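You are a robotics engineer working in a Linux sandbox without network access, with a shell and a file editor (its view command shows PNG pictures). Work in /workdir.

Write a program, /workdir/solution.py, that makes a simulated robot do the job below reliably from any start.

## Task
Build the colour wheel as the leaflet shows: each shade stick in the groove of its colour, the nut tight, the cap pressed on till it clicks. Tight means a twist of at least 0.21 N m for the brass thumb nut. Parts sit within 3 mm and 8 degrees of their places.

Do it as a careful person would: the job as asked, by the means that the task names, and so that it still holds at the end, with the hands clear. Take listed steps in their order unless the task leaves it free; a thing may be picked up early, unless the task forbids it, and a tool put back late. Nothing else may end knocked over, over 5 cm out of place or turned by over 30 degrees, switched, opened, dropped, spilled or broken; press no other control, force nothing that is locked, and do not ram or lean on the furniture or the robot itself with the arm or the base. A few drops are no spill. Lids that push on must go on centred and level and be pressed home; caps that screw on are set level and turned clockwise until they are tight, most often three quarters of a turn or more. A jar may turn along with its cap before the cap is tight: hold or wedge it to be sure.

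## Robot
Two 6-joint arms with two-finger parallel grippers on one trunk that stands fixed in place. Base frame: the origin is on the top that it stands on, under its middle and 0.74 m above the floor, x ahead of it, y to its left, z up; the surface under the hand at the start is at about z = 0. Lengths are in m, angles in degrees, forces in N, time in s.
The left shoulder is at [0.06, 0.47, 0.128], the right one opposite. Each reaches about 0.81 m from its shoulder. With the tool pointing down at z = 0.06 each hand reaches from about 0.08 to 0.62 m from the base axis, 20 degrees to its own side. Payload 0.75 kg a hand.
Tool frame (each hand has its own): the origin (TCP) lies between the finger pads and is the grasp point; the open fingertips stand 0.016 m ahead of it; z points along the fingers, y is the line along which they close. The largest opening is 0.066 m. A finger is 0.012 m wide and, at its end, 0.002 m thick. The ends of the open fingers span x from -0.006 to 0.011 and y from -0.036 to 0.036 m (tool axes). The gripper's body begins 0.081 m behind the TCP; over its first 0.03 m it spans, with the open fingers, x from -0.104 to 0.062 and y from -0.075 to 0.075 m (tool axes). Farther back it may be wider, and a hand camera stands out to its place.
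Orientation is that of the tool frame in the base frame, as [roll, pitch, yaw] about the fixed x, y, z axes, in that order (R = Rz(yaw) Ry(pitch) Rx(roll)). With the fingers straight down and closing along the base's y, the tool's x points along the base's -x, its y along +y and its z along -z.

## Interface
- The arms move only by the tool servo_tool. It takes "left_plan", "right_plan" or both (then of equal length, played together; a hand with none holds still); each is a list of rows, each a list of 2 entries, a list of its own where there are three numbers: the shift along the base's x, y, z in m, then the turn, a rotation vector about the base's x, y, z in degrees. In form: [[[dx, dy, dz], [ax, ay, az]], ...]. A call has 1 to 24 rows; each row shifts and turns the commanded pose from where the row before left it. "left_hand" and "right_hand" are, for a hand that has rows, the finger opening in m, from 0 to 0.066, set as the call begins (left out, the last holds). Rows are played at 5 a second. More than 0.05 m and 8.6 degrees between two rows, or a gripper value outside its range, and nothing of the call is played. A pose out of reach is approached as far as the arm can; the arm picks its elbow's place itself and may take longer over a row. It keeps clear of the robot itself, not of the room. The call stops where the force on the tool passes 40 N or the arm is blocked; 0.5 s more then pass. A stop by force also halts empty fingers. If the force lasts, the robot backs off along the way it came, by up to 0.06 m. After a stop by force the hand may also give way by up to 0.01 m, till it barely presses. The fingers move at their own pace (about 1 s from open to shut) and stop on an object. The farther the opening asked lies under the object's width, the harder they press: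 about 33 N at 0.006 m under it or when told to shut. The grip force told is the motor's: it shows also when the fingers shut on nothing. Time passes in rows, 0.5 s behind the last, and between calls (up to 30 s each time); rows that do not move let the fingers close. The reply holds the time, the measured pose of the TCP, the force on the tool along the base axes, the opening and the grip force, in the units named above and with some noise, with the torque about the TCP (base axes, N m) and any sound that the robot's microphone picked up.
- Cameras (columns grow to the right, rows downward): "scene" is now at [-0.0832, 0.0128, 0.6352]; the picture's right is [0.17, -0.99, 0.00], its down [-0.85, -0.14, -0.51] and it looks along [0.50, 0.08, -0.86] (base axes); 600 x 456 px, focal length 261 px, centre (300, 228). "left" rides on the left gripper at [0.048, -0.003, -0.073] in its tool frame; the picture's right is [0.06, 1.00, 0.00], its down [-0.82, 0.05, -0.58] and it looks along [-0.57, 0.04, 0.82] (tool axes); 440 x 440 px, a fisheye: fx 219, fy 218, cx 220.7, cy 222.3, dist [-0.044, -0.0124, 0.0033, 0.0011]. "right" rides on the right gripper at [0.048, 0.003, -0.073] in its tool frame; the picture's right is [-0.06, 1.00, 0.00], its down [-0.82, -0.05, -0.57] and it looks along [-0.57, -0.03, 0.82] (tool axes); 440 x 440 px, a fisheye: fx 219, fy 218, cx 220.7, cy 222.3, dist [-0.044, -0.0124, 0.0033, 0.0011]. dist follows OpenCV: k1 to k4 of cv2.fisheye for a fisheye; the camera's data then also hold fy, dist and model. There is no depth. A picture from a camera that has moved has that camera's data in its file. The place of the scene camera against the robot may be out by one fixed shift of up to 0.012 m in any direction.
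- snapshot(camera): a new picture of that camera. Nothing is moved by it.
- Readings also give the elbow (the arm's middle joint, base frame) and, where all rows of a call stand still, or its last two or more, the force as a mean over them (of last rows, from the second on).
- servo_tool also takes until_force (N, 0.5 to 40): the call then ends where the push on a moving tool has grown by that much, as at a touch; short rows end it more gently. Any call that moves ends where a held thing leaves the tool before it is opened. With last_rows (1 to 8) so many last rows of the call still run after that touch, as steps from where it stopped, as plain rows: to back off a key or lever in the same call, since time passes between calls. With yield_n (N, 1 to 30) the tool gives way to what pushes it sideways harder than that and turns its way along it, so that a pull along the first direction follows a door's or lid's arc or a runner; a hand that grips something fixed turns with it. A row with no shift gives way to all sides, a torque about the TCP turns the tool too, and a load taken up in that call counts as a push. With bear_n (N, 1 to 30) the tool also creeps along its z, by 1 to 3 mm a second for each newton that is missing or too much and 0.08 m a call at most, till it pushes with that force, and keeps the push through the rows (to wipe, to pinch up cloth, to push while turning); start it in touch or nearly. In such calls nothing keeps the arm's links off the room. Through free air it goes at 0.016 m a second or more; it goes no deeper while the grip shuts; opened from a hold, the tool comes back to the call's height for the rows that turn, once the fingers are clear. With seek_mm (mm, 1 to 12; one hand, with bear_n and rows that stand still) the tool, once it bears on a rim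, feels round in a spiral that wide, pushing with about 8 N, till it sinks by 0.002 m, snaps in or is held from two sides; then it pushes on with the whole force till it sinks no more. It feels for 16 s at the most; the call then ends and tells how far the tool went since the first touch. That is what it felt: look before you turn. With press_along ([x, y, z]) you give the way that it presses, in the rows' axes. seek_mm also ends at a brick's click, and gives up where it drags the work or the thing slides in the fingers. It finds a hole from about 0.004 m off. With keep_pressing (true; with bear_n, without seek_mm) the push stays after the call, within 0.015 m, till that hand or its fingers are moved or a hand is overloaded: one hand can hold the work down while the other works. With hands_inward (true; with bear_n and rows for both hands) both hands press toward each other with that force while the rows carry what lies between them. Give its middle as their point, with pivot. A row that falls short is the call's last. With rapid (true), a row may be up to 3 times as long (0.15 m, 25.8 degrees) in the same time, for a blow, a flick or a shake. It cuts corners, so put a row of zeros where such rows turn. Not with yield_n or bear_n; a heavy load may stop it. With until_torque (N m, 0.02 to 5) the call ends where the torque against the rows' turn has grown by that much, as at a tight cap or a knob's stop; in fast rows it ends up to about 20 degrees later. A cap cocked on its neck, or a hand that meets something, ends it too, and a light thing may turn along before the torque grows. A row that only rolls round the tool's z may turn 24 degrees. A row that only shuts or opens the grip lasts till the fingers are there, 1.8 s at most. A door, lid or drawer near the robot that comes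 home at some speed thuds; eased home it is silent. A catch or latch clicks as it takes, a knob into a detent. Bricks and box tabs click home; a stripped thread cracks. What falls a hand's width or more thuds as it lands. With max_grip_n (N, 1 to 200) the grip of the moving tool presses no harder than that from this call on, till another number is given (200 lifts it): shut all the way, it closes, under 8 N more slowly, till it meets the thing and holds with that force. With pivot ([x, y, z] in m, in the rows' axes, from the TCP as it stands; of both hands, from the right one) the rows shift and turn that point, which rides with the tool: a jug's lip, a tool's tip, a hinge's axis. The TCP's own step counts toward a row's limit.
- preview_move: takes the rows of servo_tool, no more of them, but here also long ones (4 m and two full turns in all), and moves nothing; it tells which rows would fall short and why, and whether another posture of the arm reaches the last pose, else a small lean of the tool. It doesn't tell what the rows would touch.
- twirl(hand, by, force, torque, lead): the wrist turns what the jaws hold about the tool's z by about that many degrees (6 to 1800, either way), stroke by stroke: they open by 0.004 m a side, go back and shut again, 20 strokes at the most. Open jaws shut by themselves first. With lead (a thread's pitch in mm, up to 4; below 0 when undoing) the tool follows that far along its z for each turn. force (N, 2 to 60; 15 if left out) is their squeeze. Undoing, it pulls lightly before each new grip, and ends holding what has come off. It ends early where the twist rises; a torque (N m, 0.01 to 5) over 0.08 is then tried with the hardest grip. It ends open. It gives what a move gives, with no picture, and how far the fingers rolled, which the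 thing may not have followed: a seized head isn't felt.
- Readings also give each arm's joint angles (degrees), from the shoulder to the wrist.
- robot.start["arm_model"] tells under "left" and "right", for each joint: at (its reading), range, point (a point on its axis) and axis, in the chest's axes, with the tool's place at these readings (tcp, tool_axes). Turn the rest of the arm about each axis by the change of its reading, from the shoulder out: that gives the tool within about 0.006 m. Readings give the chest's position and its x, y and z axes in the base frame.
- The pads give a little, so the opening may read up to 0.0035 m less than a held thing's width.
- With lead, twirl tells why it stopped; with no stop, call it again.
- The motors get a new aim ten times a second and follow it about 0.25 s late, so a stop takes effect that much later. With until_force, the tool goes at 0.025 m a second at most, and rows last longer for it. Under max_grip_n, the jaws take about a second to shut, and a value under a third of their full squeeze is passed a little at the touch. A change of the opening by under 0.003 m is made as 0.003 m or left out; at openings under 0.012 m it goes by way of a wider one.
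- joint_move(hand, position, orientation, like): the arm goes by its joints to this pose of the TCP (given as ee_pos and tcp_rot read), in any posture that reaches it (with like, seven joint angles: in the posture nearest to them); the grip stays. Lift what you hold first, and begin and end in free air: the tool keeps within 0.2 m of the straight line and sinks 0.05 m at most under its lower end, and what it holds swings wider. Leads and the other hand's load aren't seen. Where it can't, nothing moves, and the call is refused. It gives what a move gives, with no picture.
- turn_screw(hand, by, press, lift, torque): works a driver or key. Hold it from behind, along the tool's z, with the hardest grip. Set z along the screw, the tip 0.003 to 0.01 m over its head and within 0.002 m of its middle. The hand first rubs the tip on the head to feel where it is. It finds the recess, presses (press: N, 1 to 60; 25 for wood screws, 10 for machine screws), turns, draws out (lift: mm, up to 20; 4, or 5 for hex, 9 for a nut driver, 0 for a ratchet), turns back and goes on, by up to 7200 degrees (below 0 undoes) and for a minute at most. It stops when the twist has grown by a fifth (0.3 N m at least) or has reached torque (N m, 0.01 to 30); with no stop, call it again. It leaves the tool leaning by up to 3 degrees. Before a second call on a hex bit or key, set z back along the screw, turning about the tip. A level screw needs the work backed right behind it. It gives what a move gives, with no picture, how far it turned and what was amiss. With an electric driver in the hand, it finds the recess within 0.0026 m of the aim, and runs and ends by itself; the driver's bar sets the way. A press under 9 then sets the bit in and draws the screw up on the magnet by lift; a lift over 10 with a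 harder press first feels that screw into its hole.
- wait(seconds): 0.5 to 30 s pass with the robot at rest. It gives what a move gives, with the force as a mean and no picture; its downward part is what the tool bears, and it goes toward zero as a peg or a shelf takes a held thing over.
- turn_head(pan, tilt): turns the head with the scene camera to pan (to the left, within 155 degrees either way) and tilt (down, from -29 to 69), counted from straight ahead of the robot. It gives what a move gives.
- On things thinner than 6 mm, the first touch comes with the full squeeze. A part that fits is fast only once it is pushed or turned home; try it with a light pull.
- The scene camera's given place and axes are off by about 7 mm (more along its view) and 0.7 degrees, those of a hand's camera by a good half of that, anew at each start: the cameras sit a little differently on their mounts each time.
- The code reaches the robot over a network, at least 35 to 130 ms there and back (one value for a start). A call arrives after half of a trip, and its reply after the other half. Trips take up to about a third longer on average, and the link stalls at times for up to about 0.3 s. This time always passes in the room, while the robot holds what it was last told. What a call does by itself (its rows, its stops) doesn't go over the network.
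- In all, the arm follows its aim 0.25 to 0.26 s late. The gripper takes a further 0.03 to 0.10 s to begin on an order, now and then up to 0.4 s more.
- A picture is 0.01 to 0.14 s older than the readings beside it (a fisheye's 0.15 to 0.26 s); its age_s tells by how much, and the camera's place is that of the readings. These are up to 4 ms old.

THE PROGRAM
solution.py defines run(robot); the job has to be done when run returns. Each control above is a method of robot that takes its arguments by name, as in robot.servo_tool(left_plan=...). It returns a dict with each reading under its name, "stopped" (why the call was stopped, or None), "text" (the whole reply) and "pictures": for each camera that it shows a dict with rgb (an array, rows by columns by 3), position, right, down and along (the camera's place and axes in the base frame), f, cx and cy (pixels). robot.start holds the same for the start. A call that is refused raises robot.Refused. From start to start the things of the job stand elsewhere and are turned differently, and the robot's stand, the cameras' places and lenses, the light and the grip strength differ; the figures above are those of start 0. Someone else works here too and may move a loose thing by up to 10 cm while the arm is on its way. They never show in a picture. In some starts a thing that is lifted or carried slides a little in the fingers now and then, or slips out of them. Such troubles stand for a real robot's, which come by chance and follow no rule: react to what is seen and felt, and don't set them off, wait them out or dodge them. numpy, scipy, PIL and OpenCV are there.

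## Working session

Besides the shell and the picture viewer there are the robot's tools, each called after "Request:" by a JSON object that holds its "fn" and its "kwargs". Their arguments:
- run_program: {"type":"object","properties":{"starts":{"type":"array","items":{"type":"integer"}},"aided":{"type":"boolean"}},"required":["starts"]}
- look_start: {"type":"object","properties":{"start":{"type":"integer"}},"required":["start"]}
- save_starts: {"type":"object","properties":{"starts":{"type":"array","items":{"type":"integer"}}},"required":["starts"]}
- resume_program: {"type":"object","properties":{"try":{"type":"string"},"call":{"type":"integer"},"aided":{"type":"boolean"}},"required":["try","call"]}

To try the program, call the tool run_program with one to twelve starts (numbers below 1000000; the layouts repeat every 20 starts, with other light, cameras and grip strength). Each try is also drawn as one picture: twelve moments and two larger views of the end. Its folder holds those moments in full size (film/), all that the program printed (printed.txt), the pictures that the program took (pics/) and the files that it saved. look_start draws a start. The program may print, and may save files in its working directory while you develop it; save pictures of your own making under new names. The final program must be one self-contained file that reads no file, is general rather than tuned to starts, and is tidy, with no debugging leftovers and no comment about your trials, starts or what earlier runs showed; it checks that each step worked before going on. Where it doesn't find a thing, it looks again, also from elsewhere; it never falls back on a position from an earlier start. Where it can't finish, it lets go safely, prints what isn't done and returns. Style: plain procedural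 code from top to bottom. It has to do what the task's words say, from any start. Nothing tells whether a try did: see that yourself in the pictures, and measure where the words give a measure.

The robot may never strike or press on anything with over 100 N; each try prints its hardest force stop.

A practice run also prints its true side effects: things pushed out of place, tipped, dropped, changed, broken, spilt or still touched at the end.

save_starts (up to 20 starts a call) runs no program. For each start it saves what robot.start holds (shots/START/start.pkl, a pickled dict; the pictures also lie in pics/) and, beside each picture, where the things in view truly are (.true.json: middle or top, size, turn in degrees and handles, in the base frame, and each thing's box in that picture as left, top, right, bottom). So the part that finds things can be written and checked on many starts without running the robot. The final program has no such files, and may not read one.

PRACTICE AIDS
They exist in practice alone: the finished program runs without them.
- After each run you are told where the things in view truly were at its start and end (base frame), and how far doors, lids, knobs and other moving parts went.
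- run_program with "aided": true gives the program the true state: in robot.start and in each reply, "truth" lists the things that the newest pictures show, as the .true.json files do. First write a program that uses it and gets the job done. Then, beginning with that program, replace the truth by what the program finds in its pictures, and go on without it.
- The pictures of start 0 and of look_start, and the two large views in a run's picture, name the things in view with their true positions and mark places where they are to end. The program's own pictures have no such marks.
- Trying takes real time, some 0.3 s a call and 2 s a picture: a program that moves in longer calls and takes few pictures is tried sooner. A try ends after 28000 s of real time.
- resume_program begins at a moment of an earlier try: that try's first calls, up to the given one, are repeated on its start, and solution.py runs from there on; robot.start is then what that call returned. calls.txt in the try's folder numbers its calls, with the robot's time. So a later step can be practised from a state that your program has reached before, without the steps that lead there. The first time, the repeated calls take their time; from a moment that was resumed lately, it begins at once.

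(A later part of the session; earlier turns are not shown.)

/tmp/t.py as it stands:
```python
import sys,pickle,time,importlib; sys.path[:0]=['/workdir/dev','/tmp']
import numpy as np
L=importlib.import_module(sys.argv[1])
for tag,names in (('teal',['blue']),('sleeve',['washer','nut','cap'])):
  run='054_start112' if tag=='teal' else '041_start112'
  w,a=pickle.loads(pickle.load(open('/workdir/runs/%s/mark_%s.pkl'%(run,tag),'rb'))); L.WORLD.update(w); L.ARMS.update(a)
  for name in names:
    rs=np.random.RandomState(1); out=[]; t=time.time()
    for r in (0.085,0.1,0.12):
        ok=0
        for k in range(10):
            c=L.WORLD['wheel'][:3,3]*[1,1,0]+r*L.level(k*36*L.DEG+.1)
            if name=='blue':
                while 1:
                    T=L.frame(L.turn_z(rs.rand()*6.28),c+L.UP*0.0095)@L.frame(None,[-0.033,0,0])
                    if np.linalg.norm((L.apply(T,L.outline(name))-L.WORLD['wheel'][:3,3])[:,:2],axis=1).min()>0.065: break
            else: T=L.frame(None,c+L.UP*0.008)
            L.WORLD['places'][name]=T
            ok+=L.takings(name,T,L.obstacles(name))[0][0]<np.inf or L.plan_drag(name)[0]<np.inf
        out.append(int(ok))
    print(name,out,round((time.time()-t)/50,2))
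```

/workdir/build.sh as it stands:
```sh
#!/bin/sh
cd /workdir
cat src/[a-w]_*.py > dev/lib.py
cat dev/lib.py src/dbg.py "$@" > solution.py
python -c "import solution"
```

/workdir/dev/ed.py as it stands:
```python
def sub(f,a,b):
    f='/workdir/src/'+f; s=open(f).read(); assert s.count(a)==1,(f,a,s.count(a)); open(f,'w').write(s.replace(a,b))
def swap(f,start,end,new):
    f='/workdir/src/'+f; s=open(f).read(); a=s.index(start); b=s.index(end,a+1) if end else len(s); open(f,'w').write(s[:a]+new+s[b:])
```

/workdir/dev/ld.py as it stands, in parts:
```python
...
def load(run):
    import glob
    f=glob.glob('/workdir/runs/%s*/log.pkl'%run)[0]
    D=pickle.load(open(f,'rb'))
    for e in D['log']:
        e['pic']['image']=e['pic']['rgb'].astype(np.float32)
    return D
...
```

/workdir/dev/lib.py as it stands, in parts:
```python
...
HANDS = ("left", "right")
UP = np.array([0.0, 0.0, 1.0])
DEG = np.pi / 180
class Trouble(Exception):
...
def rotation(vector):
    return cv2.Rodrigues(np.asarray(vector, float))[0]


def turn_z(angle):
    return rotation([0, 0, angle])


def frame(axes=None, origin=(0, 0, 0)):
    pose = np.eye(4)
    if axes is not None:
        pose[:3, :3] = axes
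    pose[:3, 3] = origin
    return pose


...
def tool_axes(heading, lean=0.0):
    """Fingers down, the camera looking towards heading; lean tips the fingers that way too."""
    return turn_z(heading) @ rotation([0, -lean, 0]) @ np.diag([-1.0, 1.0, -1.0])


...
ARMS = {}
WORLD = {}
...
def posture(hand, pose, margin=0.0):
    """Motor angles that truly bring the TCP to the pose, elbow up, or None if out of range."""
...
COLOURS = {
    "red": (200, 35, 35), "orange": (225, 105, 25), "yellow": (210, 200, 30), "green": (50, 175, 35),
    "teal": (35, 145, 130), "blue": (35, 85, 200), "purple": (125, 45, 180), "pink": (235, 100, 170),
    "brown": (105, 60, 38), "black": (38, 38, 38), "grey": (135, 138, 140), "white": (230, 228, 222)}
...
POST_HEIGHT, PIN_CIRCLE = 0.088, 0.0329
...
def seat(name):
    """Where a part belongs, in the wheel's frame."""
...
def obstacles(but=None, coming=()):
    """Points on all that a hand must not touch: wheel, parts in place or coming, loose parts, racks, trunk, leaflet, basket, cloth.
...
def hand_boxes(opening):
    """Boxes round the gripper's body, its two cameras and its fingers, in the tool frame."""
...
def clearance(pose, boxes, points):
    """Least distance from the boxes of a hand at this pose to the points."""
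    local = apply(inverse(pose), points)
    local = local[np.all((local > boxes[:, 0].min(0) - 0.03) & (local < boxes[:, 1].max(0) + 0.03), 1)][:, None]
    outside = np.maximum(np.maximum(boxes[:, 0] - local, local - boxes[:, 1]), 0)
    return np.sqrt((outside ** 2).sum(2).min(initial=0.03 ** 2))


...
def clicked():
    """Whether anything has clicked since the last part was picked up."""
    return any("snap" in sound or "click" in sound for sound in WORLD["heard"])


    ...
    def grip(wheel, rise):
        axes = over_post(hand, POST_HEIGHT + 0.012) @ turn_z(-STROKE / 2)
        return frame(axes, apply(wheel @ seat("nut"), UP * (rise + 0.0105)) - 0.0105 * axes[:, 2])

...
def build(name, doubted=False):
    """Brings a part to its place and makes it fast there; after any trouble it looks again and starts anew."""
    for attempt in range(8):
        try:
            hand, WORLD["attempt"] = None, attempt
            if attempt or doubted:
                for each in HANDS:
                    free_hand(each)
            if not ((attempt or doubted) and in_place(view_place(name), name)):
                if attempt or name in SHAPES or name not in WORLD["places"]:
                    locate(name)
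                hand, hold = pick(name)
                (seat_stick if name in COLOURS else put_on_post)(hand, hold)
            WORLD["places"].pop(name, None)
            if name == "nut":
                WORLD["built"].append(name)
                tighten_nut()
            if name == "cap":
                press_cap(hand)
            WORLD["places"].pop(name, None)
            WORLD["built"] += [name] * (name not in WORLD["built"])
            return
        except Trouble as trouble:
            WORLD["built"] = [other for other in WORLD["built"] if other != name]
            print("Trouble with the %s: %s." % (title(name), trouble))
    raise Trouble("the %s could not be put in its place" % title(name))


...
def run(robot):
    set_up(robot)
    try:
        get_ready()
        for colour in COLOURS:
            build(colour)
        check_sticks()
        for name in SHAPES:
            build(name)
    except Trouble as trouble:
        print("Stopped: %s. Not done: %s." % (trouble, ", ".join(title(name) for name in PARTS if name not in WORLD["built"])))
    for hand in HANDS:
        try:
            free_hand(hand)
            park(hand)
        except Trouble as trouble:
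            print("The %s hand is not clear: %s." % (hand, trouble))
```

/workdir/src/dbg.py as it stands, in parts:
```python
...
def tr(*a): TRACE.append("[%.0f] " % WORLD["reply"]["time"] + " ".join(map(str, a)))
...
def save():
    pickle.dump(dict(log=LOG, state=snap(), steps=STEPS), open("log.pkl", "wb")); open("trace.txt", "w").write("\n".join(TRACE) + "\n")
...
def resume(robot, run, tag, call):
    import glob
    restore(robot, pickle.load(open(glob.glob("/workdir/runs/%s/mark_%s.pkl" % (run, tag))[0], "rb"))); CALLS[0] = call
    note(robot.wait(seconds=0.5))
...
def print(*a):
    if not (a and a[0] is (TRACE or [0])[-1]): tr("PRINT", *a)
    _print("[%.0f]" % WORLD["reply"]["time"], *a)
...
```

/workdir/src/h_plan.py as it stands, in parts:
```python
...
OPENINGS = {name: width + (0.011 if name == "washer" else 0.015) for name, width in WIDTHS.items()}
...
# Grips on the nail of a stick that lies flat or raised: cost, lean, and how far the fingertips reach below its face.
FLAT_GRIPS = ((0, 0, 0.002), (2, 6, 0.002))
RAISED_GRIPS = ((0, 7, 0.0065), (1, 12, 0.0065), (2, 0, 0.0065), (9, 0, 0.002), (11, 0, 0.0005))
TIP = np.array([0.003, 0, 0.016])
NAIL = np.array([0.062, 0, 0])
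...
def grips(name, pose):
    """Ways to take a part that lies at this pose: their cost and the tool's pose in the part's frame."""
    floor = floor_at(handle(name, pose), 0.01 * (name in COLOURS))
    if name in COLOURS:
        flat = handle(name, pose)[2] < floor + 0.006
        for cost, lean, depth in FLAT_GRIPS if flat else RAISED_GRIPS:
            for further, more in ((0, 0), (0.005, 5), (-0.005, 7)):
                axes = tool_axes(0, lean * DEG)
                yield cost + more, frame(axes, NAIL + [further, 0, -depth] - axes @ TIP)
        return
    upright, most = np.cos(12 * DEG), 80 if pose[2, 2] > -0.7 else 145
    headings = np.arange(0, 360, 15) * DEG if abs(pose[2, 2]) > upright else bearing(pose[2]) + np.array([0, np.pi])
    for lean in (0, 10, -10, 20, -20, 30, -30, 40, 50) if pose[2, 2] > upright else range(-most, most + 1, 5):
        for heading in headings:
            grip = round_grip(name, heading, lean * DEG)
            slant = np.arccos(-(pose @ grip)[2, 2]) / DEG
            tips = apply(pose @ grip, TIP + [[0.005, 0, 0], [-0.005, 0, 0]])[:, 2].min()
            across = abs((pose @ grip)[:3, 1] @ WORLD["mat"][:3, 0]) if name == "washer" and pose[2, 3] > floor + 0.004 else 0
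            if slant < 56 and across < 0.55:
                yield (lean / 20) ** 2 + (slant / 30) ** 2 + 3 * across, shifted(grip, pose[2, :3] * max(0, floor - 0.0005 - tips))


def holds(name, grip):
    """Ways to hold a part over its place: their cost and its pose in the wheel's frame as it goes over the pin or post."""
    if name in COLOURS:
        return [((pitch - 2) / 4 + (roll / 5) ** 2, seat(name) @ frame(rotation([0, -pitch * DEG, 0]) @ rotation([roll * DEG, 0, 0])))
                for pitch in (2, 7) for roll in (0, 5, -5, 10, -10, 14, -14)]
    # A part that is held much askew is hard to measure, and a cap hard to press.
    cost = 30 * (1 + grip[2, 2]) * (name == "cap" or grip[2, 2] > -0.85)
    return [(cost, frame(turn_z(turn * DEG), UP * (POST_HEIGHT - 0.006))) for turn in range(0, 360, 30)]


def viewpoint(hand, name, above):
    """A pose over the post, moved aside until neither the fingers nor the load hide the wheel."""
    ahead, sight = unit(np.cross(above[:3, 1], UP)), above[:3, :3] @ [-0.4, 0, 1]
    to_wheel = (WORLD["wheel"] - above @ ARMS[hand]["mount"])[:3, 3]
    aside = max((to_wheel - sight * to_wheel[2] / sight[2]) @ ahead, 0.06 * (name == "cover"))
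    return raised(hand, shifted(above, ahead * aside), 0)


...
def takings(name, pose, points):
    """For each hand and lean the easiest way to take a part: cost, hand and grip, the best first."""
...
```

Request:
{"fn": "resume_program", "kwargs": {"try": "041_start116", "call": 51, "aided": true}}

```text
start 116: the program ran to its end; ended at 4766 s after 1589 calls; force stops 0; side effects: none; picture: runs/059_start116/film.png
truly, at the start (base frame, m): wheel stand middle [0.265, -0.002, 0.071], turned -90.0 degrees; red shade stick middle [0.287, 0.25, 0.019], turned 90.0 degrees; orange shade stick middle [0.331, -0.23, 0.019], turned -90.0 degrees; yellow shade stick middle [0.155, 0.25, 0.019], turned 90.0 degrees; green shade stick middle [0.199, -0.23, 0.019], turned -90.0 degrees; teal shade stick middle [0.375, 0.25, 0.019], turned 90.0 degrees; blue shade stick middle [0.243, -0.23, 0.019], turned -90.0 degrees; purple shade stick middle [0.199, 0.25, 0.019], turned 90.0 degrees; pink shade stick middle [0.375, -0.23, 0.019], turned -90.0 degrees; brown shade stick middle [0.155, -0.23, 0.019], turned -90.0 degrees; black shade stick middle [0.331, 0.25, 0.019], turned 90.0 degrees; grey shade stick middle [0.287, -0.23, 0.019], turned -90.0 degrees; white shade stick middle [0.243, 0.25, 0.019], turned 90.0 degrees; black wheel cover middle [0.335, 0.145, 0.019], turned -90.0 degrees; pink grip sleeve middle [0.372, -0.101, 0.026], turned -80.0 degrees; wide washer middle [0.265, -0.14, 0.017], turned -90.0 degrees
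truly, at the end (base frame, m): wheel stand middle [0.265, -0.002, 0.071], turned -90.0 degrees; red shade stick middle [0.333, 0.063, 0.01], turned -25.0 degrees; orange shade stick middle [0.323, -0.035, 0.048], turned -30.0 degrees; yellow shade stick middle [0.299, -0.059, 0.048], turned -59.0 degrees; green shade stick middle [0.265, -0.069, 0.048], turned -90.0 degrees; teal shade stick middle [0.232, -0.059, 0.048], turned -120.0 degrees; blue shade stick middle [0.207, -0.035, 0.048], turned -150.0 degrees; purple shade stick middle [0.198, -0.002, 0.048], turned -180.0 degrees; pink shade stick middle [0.207, 0.032, 0.048], turned 150.0 degrees; brown shade stick middle [0.231, 0.056, 0.048], turned 120.0 degrees; black shade stick middle [0.286, 0.143, 0.014], turned 84.0 degrees; grey shade stick middle [0.379, -0.082, 0.01], turned -12.0 degrees; white shade stick middle [0.323, 0.031, 0.048], turned 30.0 degrees; black wheel cover middle [0.335, 0.145, 0.019], turned -90.0 degrees; pink grip sleeve middle [0.372, -0.101, 0.026], turned -80.0 degrees; wide washer middle [0.265, -0.14, 0.017], turned -90.0 degrees
 81.6] [ -4.3  10.3 -79.8]
[884] [884]    T purple shade stick [0.095, 0.146, 0.002] [0.0, 0.005] yaw -112.0 tilt 0
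[884] [884] MARK drop_purple call 483
[958] [958] OK purple
[984] [984] DROP pink 20 31 [ 140.8 -170.8  104.3] [ 3.2  6.6 64. ]
[989] [989]    T pink shade stick [0.152, -0.143, 0.01] [0.008, 0.013] yaw 65.0 tilt 0
[989] [989] MARK drop_pink call 538
[1041] [1041] OK pink
[1062] [1062] DROP brown 11 27 [  70.  -103.6  105.6] [-1.   7.5 -5.8]
[1067] [1067]    T brown shade stick [0.093, -0.109, 0.007] [0.0, 0.014] yaw -6.0 tilt 6
[1067] [1067] MARK drop_brown call 588
[1291] [1291] OK brown
[1311] [1311] DROP black 4 7 [295.2 112.2  69.9] [-0.1 -0.4 90.2]
[1316] [1316]    T black shade stick [0.286, 0.143, 0.014] [0.007, 0.021] yaw 84.0 tilt 45
[1316] [1316] MARK drop_black call 692
[1696] Trouble with the black stick: the black stick is not to be found.
[2135] Trouble with the black stick: the black stick is not to be found.
[2587] Trouble with the black stick: the black stick is not to be found.
[3043] Trouble with the black stick: the black stick is not to be found.
[3183] Trouble with the black stick: the black stick is not where it was.
[3395] Trouble with the black stick: the black stick is not where it was.
[3862] Trouble with the black stick: the black stick is not to be found.
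[4301] Trouble with the black stick: the black stick is not to be found.
[4301] [4301] FAILED black the black stick could not be put in its place
[4328] [4328] DROP grey 10 19 [348.9 -75.6 131.2] [  2.9   1.7 -11.8]
[4334] [4334]    T grey shade stick [0.379, -0.082, 0.01] [0.008, 0.013] yaw -12.0 tilt 0
[4334] [4334] MARK drop_grey call 1468
[4512] Trouble with the grey stick: no hand reaches the grey stick.
[4537] Trouble with the grey stick: no hand reaches the grey stick.
[4560] Trouble with the grey stick: no hand reaches the grey stick.
[4584] Trouble with the grey stick: no hand reaches the grey stick.
[4606] Trouble with the grey stick: no hand reaches the grey stick.
[4631] Trouble with the grey stick: no hand reaches the grey stick.
[4656] Trouble with the grey stick: no hand reaches the grey stick.
[4678] Trouble with the grey stick: no hand reaches the grey stick.
[4678] [4678] FAILED grey the grey stick could not be put in its place
[4704] [4704] DROP white 2 9 [253.7 167.   67.5] [-0.1  0.5 76. ]
[4709] [4709]    T white shade stick [0.251, 0.199, 0.017] [0.008, 0.026] yaw 93.0 tilt 10
[4709] [4709] MARK drop_white call 1600
[4766] [4766] OK white
```

```bash
cd /workdir && grep -E " T |OK|FAILED|Trouble" runs/059_start116/printed.txt | cut -c1-140 | awk '!s[substr($0,index($0,$2))]++' | head -32; grep -E "INSPECT.*True" runs/059_start116/trace.txt | cut -c1-100 | head -30
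```

```text
[105] [105]    T red shade stick [0.333, 0.063, 0.01] [0.008, 0.013] yaw -25.0 tilt 0
[195] Trouble with the red stick: no hand reaches the red stick.
[370] [370] FAILED red the red stick could not be put in its place
[402] [402]    T orange shade stick [0.328, -0.215, 0.022] [0.015, 0.029] yaw -80.0 tilt 6
[465] [465] OK orange
[496] [496]    T yellow shade stick [0.21, 0.094, 0.01] [0.008, 0.013] yaw 8.0 tilt 0
[578] [578] OK yellow
[604] [604]    T green shade stick [0.209, -0.2, 0.019] [0.017, 0.022] yaw -90.0 tilt 0
[684] [684] OK green
[710] [710]    T teal shade stick [0.205, 0.182, 0.01] [0.008, 0.013] yaw 18.0 tilt 0
[769] [769] OK teal
[794] [794]    T blue shade stick [0.229, -0.224, 0.019] [0.017, 0.022] yaw -80.0 tilt 0
[852] [852] OK blue
[884] [884]    T purple shade stick [0.095, 0.146, 0.002] [0.0, 0.005] yaw -112.0 tilt 0
[958] [958] OK purple
[989] [989]    T pink shade stick [0.152, -0.143, 0.01] [0.008, 0.013] yaw 65.0 tilt 0
[1041] [1041] OK pink
[1067] [1067]    T brown shade stick [0.093, -0.109, 0.007] [0.0, 0.014] yaw -6.0 tilt 6
[1291] [1291] OK brown
[1316] [1316]    T black shade stick [0.286, 0.143, 0.014] [0.007, 0.021] yaw 84.0 tilt 45
[1696] Trouble with the black stick: the black stick is not to be found.
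[3183] Trouble with the black stick: the black stick is not where it was.
[4301] [4301] FAILED black the black stick could not be put in its place
[4334] [4334]    T grey shade stick [0.379, -0.082, 0.01] [0.008, 0.013] yaw -12.0 tilt 0
[4512] Trouble with the grey stick: no hand reaches the grey stick.
[4678] [4678] FAILED grey the grey stick could not be put in its place
[4709] [4709]    T white shade stick [0.251, 0.199, 0.017] [0.008, 0.026] yaw 93.0 tilt 10
[4766] [4766] OK white
[195]   INSPECT red [303.9  77.4  20. ] [  0.   0. -24.] True
[215]   INSPECT red [306.6  78.8  13.6] [  0.    0.  -25.1] True
[243]   INSPECT red [306.5  79.2  12.9] [  0.    0.  -25.2] True
[270]   INSPECT red [305.9  79.1  12.5] [  0.    0.  -25.4] True
[301]   INSPECT red [305.8  79.1  12.4] [  0.    0.  -25.6] True
[322]   INSPECT red [307.   78.2  12.2] [  0.    0.  -25.5] True
[344]   INSPECT red [307.   78.9  11.6] [  0.    0.  -25.7] True
[370]   INSPECT red [306.   79.2  12.3] [  0.    0.  -25.4] True
[423]   INSPECT orange [ 336.6 -183.2    9.5] [  0.   0. -84.] True
[516]   INSPECT yellow [183.7  87.1   9.5] [ 0.  0. 12.] True
[544]   INSPECT yellow [177.9 114.   10.6] [0.  0.  7.8] True
[625]   INSPECT green [ 223.4 -169.2    9.5] [  0.   0. -96.] True
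[730]   INSPECT teal [177.7 177.1   9.5] [ 0.  0. 12.] True
[814]   INSPECT blue [ 230.6 -189.2   20. ] [  0.   0. -84.] True
[928]   INSPECT purple [ 98.2 167.4  52. ] [   0.    0. -108.] True
[1011]   INSPECT pink [ 147.8 -173.4    9.5] [ 0.  0. 72.] True
[1240]   INSPECT brown [ 191. -114.   20.] [  0.   0. 180.] True
[3168]   INSPECT black [187.5 227.4  20. ] [ 0.  0. 60.] True
[3379]   INSPECT black [280.6 111.2  20. ] [ 0.  0. 84.] True
[4512]   INSPECT grey [406.7 -53.4  52. ] [  0.   0. 144.] True
[4537]   INSPECT grey [350.5 -74.1  11.7] [  0.    0.  -12.2] True
[4560]   INSPECT grey [350.1 -73.9  11.8] [  0.    0.  -12.4] True
[4584]   INSPECT grey [349.4 -73.6  11.8] [  0.    0.  -12.2] True
[4606]   INSPECT grey [349.8 -74.   11.7] [  0.    0.  -12.4] True
[4631]   INSPECT grey [350.  -73.5  12.2] [  0.    0.  -11.7] True
[4656]   INSPECT grey [349.7 -73.3  12.2] [  0.    0.  -12.2] True
[4678]   INSPECT grey [349.9 -73.6  11.9] [  0.    0.  -12.2] True
[4727]   INSPECT white [234.6 153.2  52. ] [ 0.  0. 84.] True
```

```bash
cd /workdir/dev && python - <<'E'
from ed import *
sub('h_plan.py','''            for further, more in ((0, 0), (0.005, 5), (-0.005, 7)):
                axes = tool_axes(0, lean * DEG)
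                yield cost + more, frame(axes, NAIL + [further, 0, -depth] - axes @ TIP)
''','''            for more, further, heading in ((0, 0, 0), (5, 0.005, 0), (7, -0.005, 0), (9, 0, 180), (14, 0.005, 180), (16, -0.005, 180)):
                axes = tool_axes(heading * DEG, lean * DEG)
                yield cost + more, frame(axes, NAIL + [further, 0, -depth] - axes @ TIP)
''')
sub('h_plan.py','FLAT_GRIPS = ((0, 0, 0.002), (2, 6, 0.002))','FLAT_GRIPS = ((0, 0, 0.002), (2, 6, 0.002), (12, -15, 0.0015), (13, 20, 0.0015), (15, -30, 0.001))')
swap('h_plan.py','def holds','def viewpoint','''def holds(name, grip):
    """Ways to hold a part over its place: their cost and its pose in the wheel's frame as it goes over the pin or post.
    A part that is held much askew or back to front is hard to measure, and a cap hard to press."""
    if name in COLOURS:
        return [(30 * (grip[0, 0] > -0.97) + (pitch - 2) / 4 + (roll / 5) ** 2,
                 seat(name) @ frame(rotation([0, -pitch * DEG, 0]) @ rotation([roll * DEG, 0, 0])))
                for pitch in (2, 7) for roll in (0, 5, -5, 10, -10, 14, -14)]
    cost = 30 * (1 + grip[2, 2]) * (name == "cap" or grip[2, 2] > -0.85)
    return [(cost, frame(turn_z(turn * DEG), UP * (POST_HEIGHT - 0.006))) for turn in range(0, 360, 30)]


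''')
E
cd /workdir && ./build.sh && cat > /tmp/t2.py <<'E'
import sys; sys.path.insert(0,'/workdir/dev')
from off import *
np.set_printoptions(precision=1,suppress=True)
for n,xyz,yaw in (('red',(.306,.079,.012),-25.4),('grey',(.35,-.074,.012),-12.2)):
    w,a=pickle.loads(pickle.load(open('../runs/059_start116/mark_drop_%s.pkl'%n,'rb'))); WORLD.update(w); ARMS.update(a); WORLD['attempt']=0
    T=WORLD['places'][n]=frame(turn_z(yaw*DEG),xyz); pts=obstacles(n)
    print(n,[(round(c,1),h,Rotation.from_matrix(g[:3,:3]).as_euler('xyz',True)) for c,h,g in takings(n,T,pts) if h])
    for c,g in grips(n,T):
        if c<16: print('  ',c,Rotation.from_matrix(g[:3,:3]).as_euler('xyz',True),[(posture(h,T@g,2*DEG) is not None) for h in HANDS], round(1e3*clearance(T@g,hand_boxes(OPENINGS[n]),pts),1))
E
cd dev; python /tmp/t2.py; sed -i "s/,('sleeve',\['washer','nut','cap'\]))/,)/" /tmp/t.py; python /tmp/t.py lib
```

```text
red [(np.float64(30.3), 'left', array([180.,  20.,  -0.]))]
   0 [180.   0. 180.] [True, False] 0.0
   5 [180.   0. 180.] [True, False] 0.0
   7 [180.   0. 180.] [True, False] 0.0
   9 [180.   0.  -0.] [True, False] 0.0
   14 [180.   0.  -0.] [True, False] 0.0
   2 [180.   6. 180.] [True, False] 0.0
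   7 [180.   6. 180.] [True, False] 0.0
   9 [180.   6. 180.] [True, False] 0.0
   11 [180.   6.  -0.] [True, False] 0.0
   12 [180. -15. 180.] [True, False] 0.0
   13 [180.  20. 180.] [True, False] 0.0
   15 [180. -30. 180.] [False, False] 0.0
grey [(np.float64(16.4), 'right', array([180.,   0.,  -0.])), (np.float64(19.4), 'right', array([180.,   6.,  -0.]))]
   0 [180.   0. 180.] [False, True] 0.0
   5 [180.   0. 180.] [False, True] 0.0
   7 [180.   0. 180.] [False, True] 0.0
   9 [180.   0.  -0.] [False, True] 0.0
   14 [180.   0.  -0.] [False, True] 2.7
   2 [180.   6. 180.] [False, True] 0.0
   7 [180.   6. 180.] [False, True] 0.0
   9 [180.   6. 180.] [False, True] 0.0
   11 [180.   6.  -0.] [False, True] 1.2
   12 [180. -15. 180.] [False, True] 0.0
   13 [180.  20. 180.] [False, True] 0.0
   15 [180. -30. 180.] [False, True] 0.0
blue [4, 6, 8] 0.17
```

```bash
cd /workdir && grep "MARK drop_red" runs/059_start116/trace.txt; cat > src/x8.py <<'E'
def run(robot):
    try:
        resume(robot, "059_start116", "drop_red", 0)
        build("red", True)
    except Exception: traceback.print_exc()
    tr("END"); save()
E
./build.sh src/x8.py; awk '$2>103 && $2<107' runs/059_start116/calls.txt
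```

```text
[105] MARK drop_red call 68
67 105.2 s servo_tool
68 105.3 s snapshot
69 106.0 s joint_move
70 106.8 s joint_move
71 106.8 s snapshot
```

Request:
{"fn": "resume_program", "kwargs": {"try": "059_start116", "call": 68}}

```text
start 116: the program ran to its end; ended at 284 s after 86 calls; force stops 0; side effects: none; picture: runs/060_start116/film.png
truly, at the start (base frame, m): wheel stand middle [0.265, -0.002, 0.071], turned -90.0 degrees; red shade stick middle [0.287, 0.25, 0.019], turned 90.0 degrees; orange shade stick middle [0.331, -0.23, 0.019], turned -90.0 degrees; yellow shade stick middle [0.155, 0.25, 0.019], turned 90.0 degrees; green shade stick middle [0.199, -0.23, 0.019], turned -90.0 degrees; teal shade stick middle [0.375, 0.25, 0.019], turned 90.0 degrees; blue shade stick middle [0.243, -0.23, 0.019], turned -90.0 degrees; purple shade stick middle [0.199, 0.25, 0.019], turned 90.0 degrees; pink shade stick middle [0.375, -0.23, 0.019], turned -90.0 degrees; brown shade stick middle [0.155, -0.23, 0.019], turned -90.0 degrees; black shade stick middle [0.331, 0.25, 0.019], turned 90.0 degrees; grey shade stick middle [0.287, -0.23, 0.019], turned -90.0 degrees; white shade stick middle [0.243, 0.25, 0.019], turned 90.0 degrees; black wheel cover middle [0.335, 0.145, 0.019], turned -90.0 degrees; pink grip sleeve middle [0.372, -0.101, 0.026], turned -80.0 degrees; wide washer middle [0.265, -0.14, 0.017], turned -90.0 degrees
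truly, at the end (base frame, m): wheel stand middle [0.265, -0.002, 0.071], turned -90.0 degrees; red shade stick middle [0.331, -0.002, 0.048], turned 0.0 degrees; orange shade stick middle [0.331, -0.23, 0.019], turned -90.0 degrees; yellow shade stick middle [0.155, 0.249, 0.019], turned 90.0 degrees; green shade stick middle [0.199, -0.23, 0.019], turned -90.0 degrees; teal shade stick middle [0.375, 0.249, 0.019], turned 90.0 degrees; blue shade stick middle [0.243, -0.23, 0.019], turned -90.0 degrees; purple shade stick middle [0.199, 0.249, 0.019], turned 90.0 degrees; pink shade stick middle [0.375, -0.23, 0.019], turned -90.0 degrees; brown shade stick middle [0.155, -0.23, 0.019], turned -90.0 degrees; black shade stick middle [0.331, 0.249, 0.019], turned 90.0 degrees; grey shade stick middle [0.287, -0.23, 0.019], turned -90.0 degrees; white shade stick middle [0.243, 0.249, 0.019], turned 90.0 degrees; black wheel cover middle [0.335, 0.145, 0.019], turned -90.0 degrees; pink grip sleeve middle [0.372, -0.101, 0.026], turned -80.0 degrees; wide washer middle [0.265, -0.14, 0.017], turned -90.0 degrees
```

```bash
cd /workdir && grep -E "INSPECT|held|fingers|see red|travel" runs/060_start116/trace.txt | cut -c1-150 | head -40
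```

```text
[113]   travel left [345.2  -4.7 110.7] [180.   15.  150.3] err [ 1.6 -0.9  0.8] [-0.2 -0.1  0. ] F [-8.  16.3 -3.4]
[113]    see red None at None
[118]   travel left [240. 340. 230.] [180.   0. 180.] err [ 0.1 -0.2 -0. ] [-0.1  0.1  0.1] F [ 7.8 -6.8  3.7]
[129]   travel right [317.7   4.5 110.1] [ 180.    0. -148.] err [-0.7  0.4  1.4] [ 0.  -0.1  0.2] F [ -9.7 -19.7  -3.9]
[129]    see red None at None
[129]    see red None at None
[129]    see red None at None
[129]    see red None at None
[129]    see red None at None
[129]    see red None at None
[129]    see red None at None
[129]   INSPECT red [273.7 -12.9  52. ] [ 0.  0. 12.] False
[141]   travel right [ 240. -340.  230.] [180.   0. 180.] err [ 0.1 -0.2 -0.3] [-0.1  0.1 -0. ] F [7.6 5.8 4.1]
[146]   travel left [390.6  28.4  69.5] [-180.    15.  -174.2] err [ 0.3 -0.3  0.7] [0.1 0.  0.1] F [ 1.4 -3.9  6. ]
[146]    see red None at None
[146]    see red None at None
[146]    see red None at None
[146]    see red None at None
[146]    see red None at None
[146]    see red None at None
[146]    see red None at None
[146]   INSPECT red [396.5  54.6   9.5] [   0.    0. -120.] False
[157]   travel left [240. 340. 230.] [180.   0. 180.] err [1.1 0.3 0.1] [-0.1  0.1  0.1] F [ 6.6 -6.1  3.9]
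[162]   travel right [375.9 -24.8  69.5] [180.   15.  174.5] err [0.6 0.1 0.8] [ 0.2 -0.1  0.2] F [0.6 0.9 4.1]
[162]    see red None at None
[162]    see red None at None
[162]    see red None at None
[162]    see red None at None
[162]    see red None at None
[162]    see red None at None
[162]    see red None at None
[162]   INSPECT red [386.2 -59.4   9.5] [  0.   0. 108.] False
[173]   travel right [ 240. -340.  230.] [180.   0. 180.] err [ 0.6  0.4 -0.5] [-0.  -0.  -0.3] F [7.3 6.8 3. ]
[176]   travel left [265.4  11.1 154.7] [180.   15.  113.9] err [ 0.1  0.7 -0.1] [ 0.1 -0.2  0.2] F [-5.5 12.8 -1.7]
[186]   travel left [355.   79.8  75.2] [-180.    0. -146.] err [-0.4 -0.1  0.5] [0.2 0.1 0.1] F [-10.2  13.   -2.5]
[186]    see red [ 1.8  2.5 -6.5] [ 0.5  1.9 -1. ] at [306.5  79.   13.5] [  0.5   1.9 -25. ]
[186]   INSPECT red [303.9  77.4  20. ] [  0.   0. -24.] True
[212]   travel left [369.6  49.5  63.1] [180.  20. -25.] err [-2.7  0.4 -0. ] [-0.2  0.2 -0.2] F [ 4.3 -5.2  4.5]
[212]    see red [ 0.2 -1.   0. ] [ 0.2 -0.9 -0.5] at [306.2  78.   13.5] [  0.2  -0.9 -25.5]
[214]    see red [-0.1  0.2  0.5] [ 0.1 -0.9 -0. ] at [306.2  78.2  14. ] [  0.1  -0.9 -25.6]
```

```bash
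cd /workdir/dev && python - <<'E'
from ed import *
sub('n_main.py','''        except Trouble as trouble:
            WORLD["built"] =''','''        except (Trouble, np.linalg.LinAlgError) as trouble:
            WORLD["built"] =''')
sub('n_main.py','''            build(name)
    except Trouble as trouble:''','''            build(name)
        print("The wheel is built: the sticks lie in their grooves, the nut is tight and the cap has clicked.")
    except (Trouble, np.linalg.LinAlgError) as trouble:''')
E
cd /workdir && ./build.sh && cp dev/lib.py solution.py && python -c "import solution" && rm -rf /tmp/src_061 && cp -r src /tmp/src_061 && mkdir -p backup && cp -r src backup/src_061 && grep -nE "#|open\(|pickle|import " solution.py | cut -c1-170 && python - <<'E'
import ast,builtins,symtable
s=open('/workdir/solution.py').read()
top=symtable.symtable(s,'s','exec'); g={x.get_name() for x in top.get_symbols()}
def walk(t):
    for x in t.get_symbols():
        if x.is_global() and x.get_name() not in g and not hasattr(builtins,x.get_name()): print('undefined',t.get_name(),x.get_name())
    for c in t.get_children(): walk(c)
walk(top)
for f in ast.parse(s).body:
    if isinstance(f,ast.FunctionDef):
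        st={n.id for n in ast.walk(f) if isinstance(n,ast.Name) and isinstance(n.ctx,ast.Store)}|{a.arg for a in f.args.args}
        ld={n.id for n in ast.walk(f) if isinstance(n,ast.Name) and isinstance(n.ctx,ast.Load)}
        if st-ld-{'_'}: print('unused',f.name,st-ld-{'_'})
E
md5sum solution.py
```

```text
2:import cv2
3:import numpy as np
4:from scipy.ndimage import map_coordinates
5:from scipy.optimize import least_squares
6:from scipy.spatial import cKDTree
7:from scipy.spatial.transform import Rotation
18:# ---------------------------------------------------------------- geometry
90:# ---------------------------------------------------------------- arms
311:# ---------------------------------------------------------------- cameras
467:# ---------------------------------------------------------------- the wheel and the calibration
469:# The wheel's frame lies in the middle of its top, x along the red groove; the colours follow clockwise.
586:# ---------------------------------------------------------------- seeing sticks
588:# A stick's frame lies in the middle of its hole on the labelled face, x towards the nail.
672:# ---------------------------------------------------------------- seeing round parts
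674:# Radius and height of the rims of each round part, from its foot up; its frame lies in the middle of its foot.
682:# Tilts at which a round part may lean or lie, and how much better than upright such a fit has to be.
818:# ---------------------------------------------------------------- keeping clear
1001:# ---------------------------------------------------------------- choosing grips
1005:# Where a round part is gripped: the height on its axis, and how far the fingertips reach past that point.
1007:# Grips on the nail of a stick that lies flat or raised: cost, lean, and how far the fingertips reach below its face.
1187:# ---------------------------------------------------------------- finding things on the table
1325:# Views of the wheel: turn from the shoulder's bearing, distance back, height and lean; the last ones are spares.
1404:# ---------------------------------------------------------------- handling parts
1406:# How far above their places the nut and the cap rest before they are turned or pressed home.
1629:# ---------------------------------------------------------------- searching
1631:# Places on the mat, from its middle, that the hands look down on when the head does not see a part.
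1633:# A line of sight of the hand's camera, in the tool frame, that passes clear of the fingers.
1671:    # Only a slanting view shows whether the nut's collar points up.
1701:# ---------------------------------------------------------------- the nut and the cap
1817:# ---------------------------------------------------------------- the job
cc6b689e97d91389498e957af9e86435  solution.py
```

```bash
cd /workdir && md5sum solution.py dev/lib.py && wc -l solution.py && ls runs | tail -5
```

```text
cc6b689e97d91389498e957af9e86435  solution.py
cc6b689e97d91389498e957af9e86435  dev/lib.py
1898 solution.py
056_start112
057_start112
058_start112
059_start116
060_start116
```

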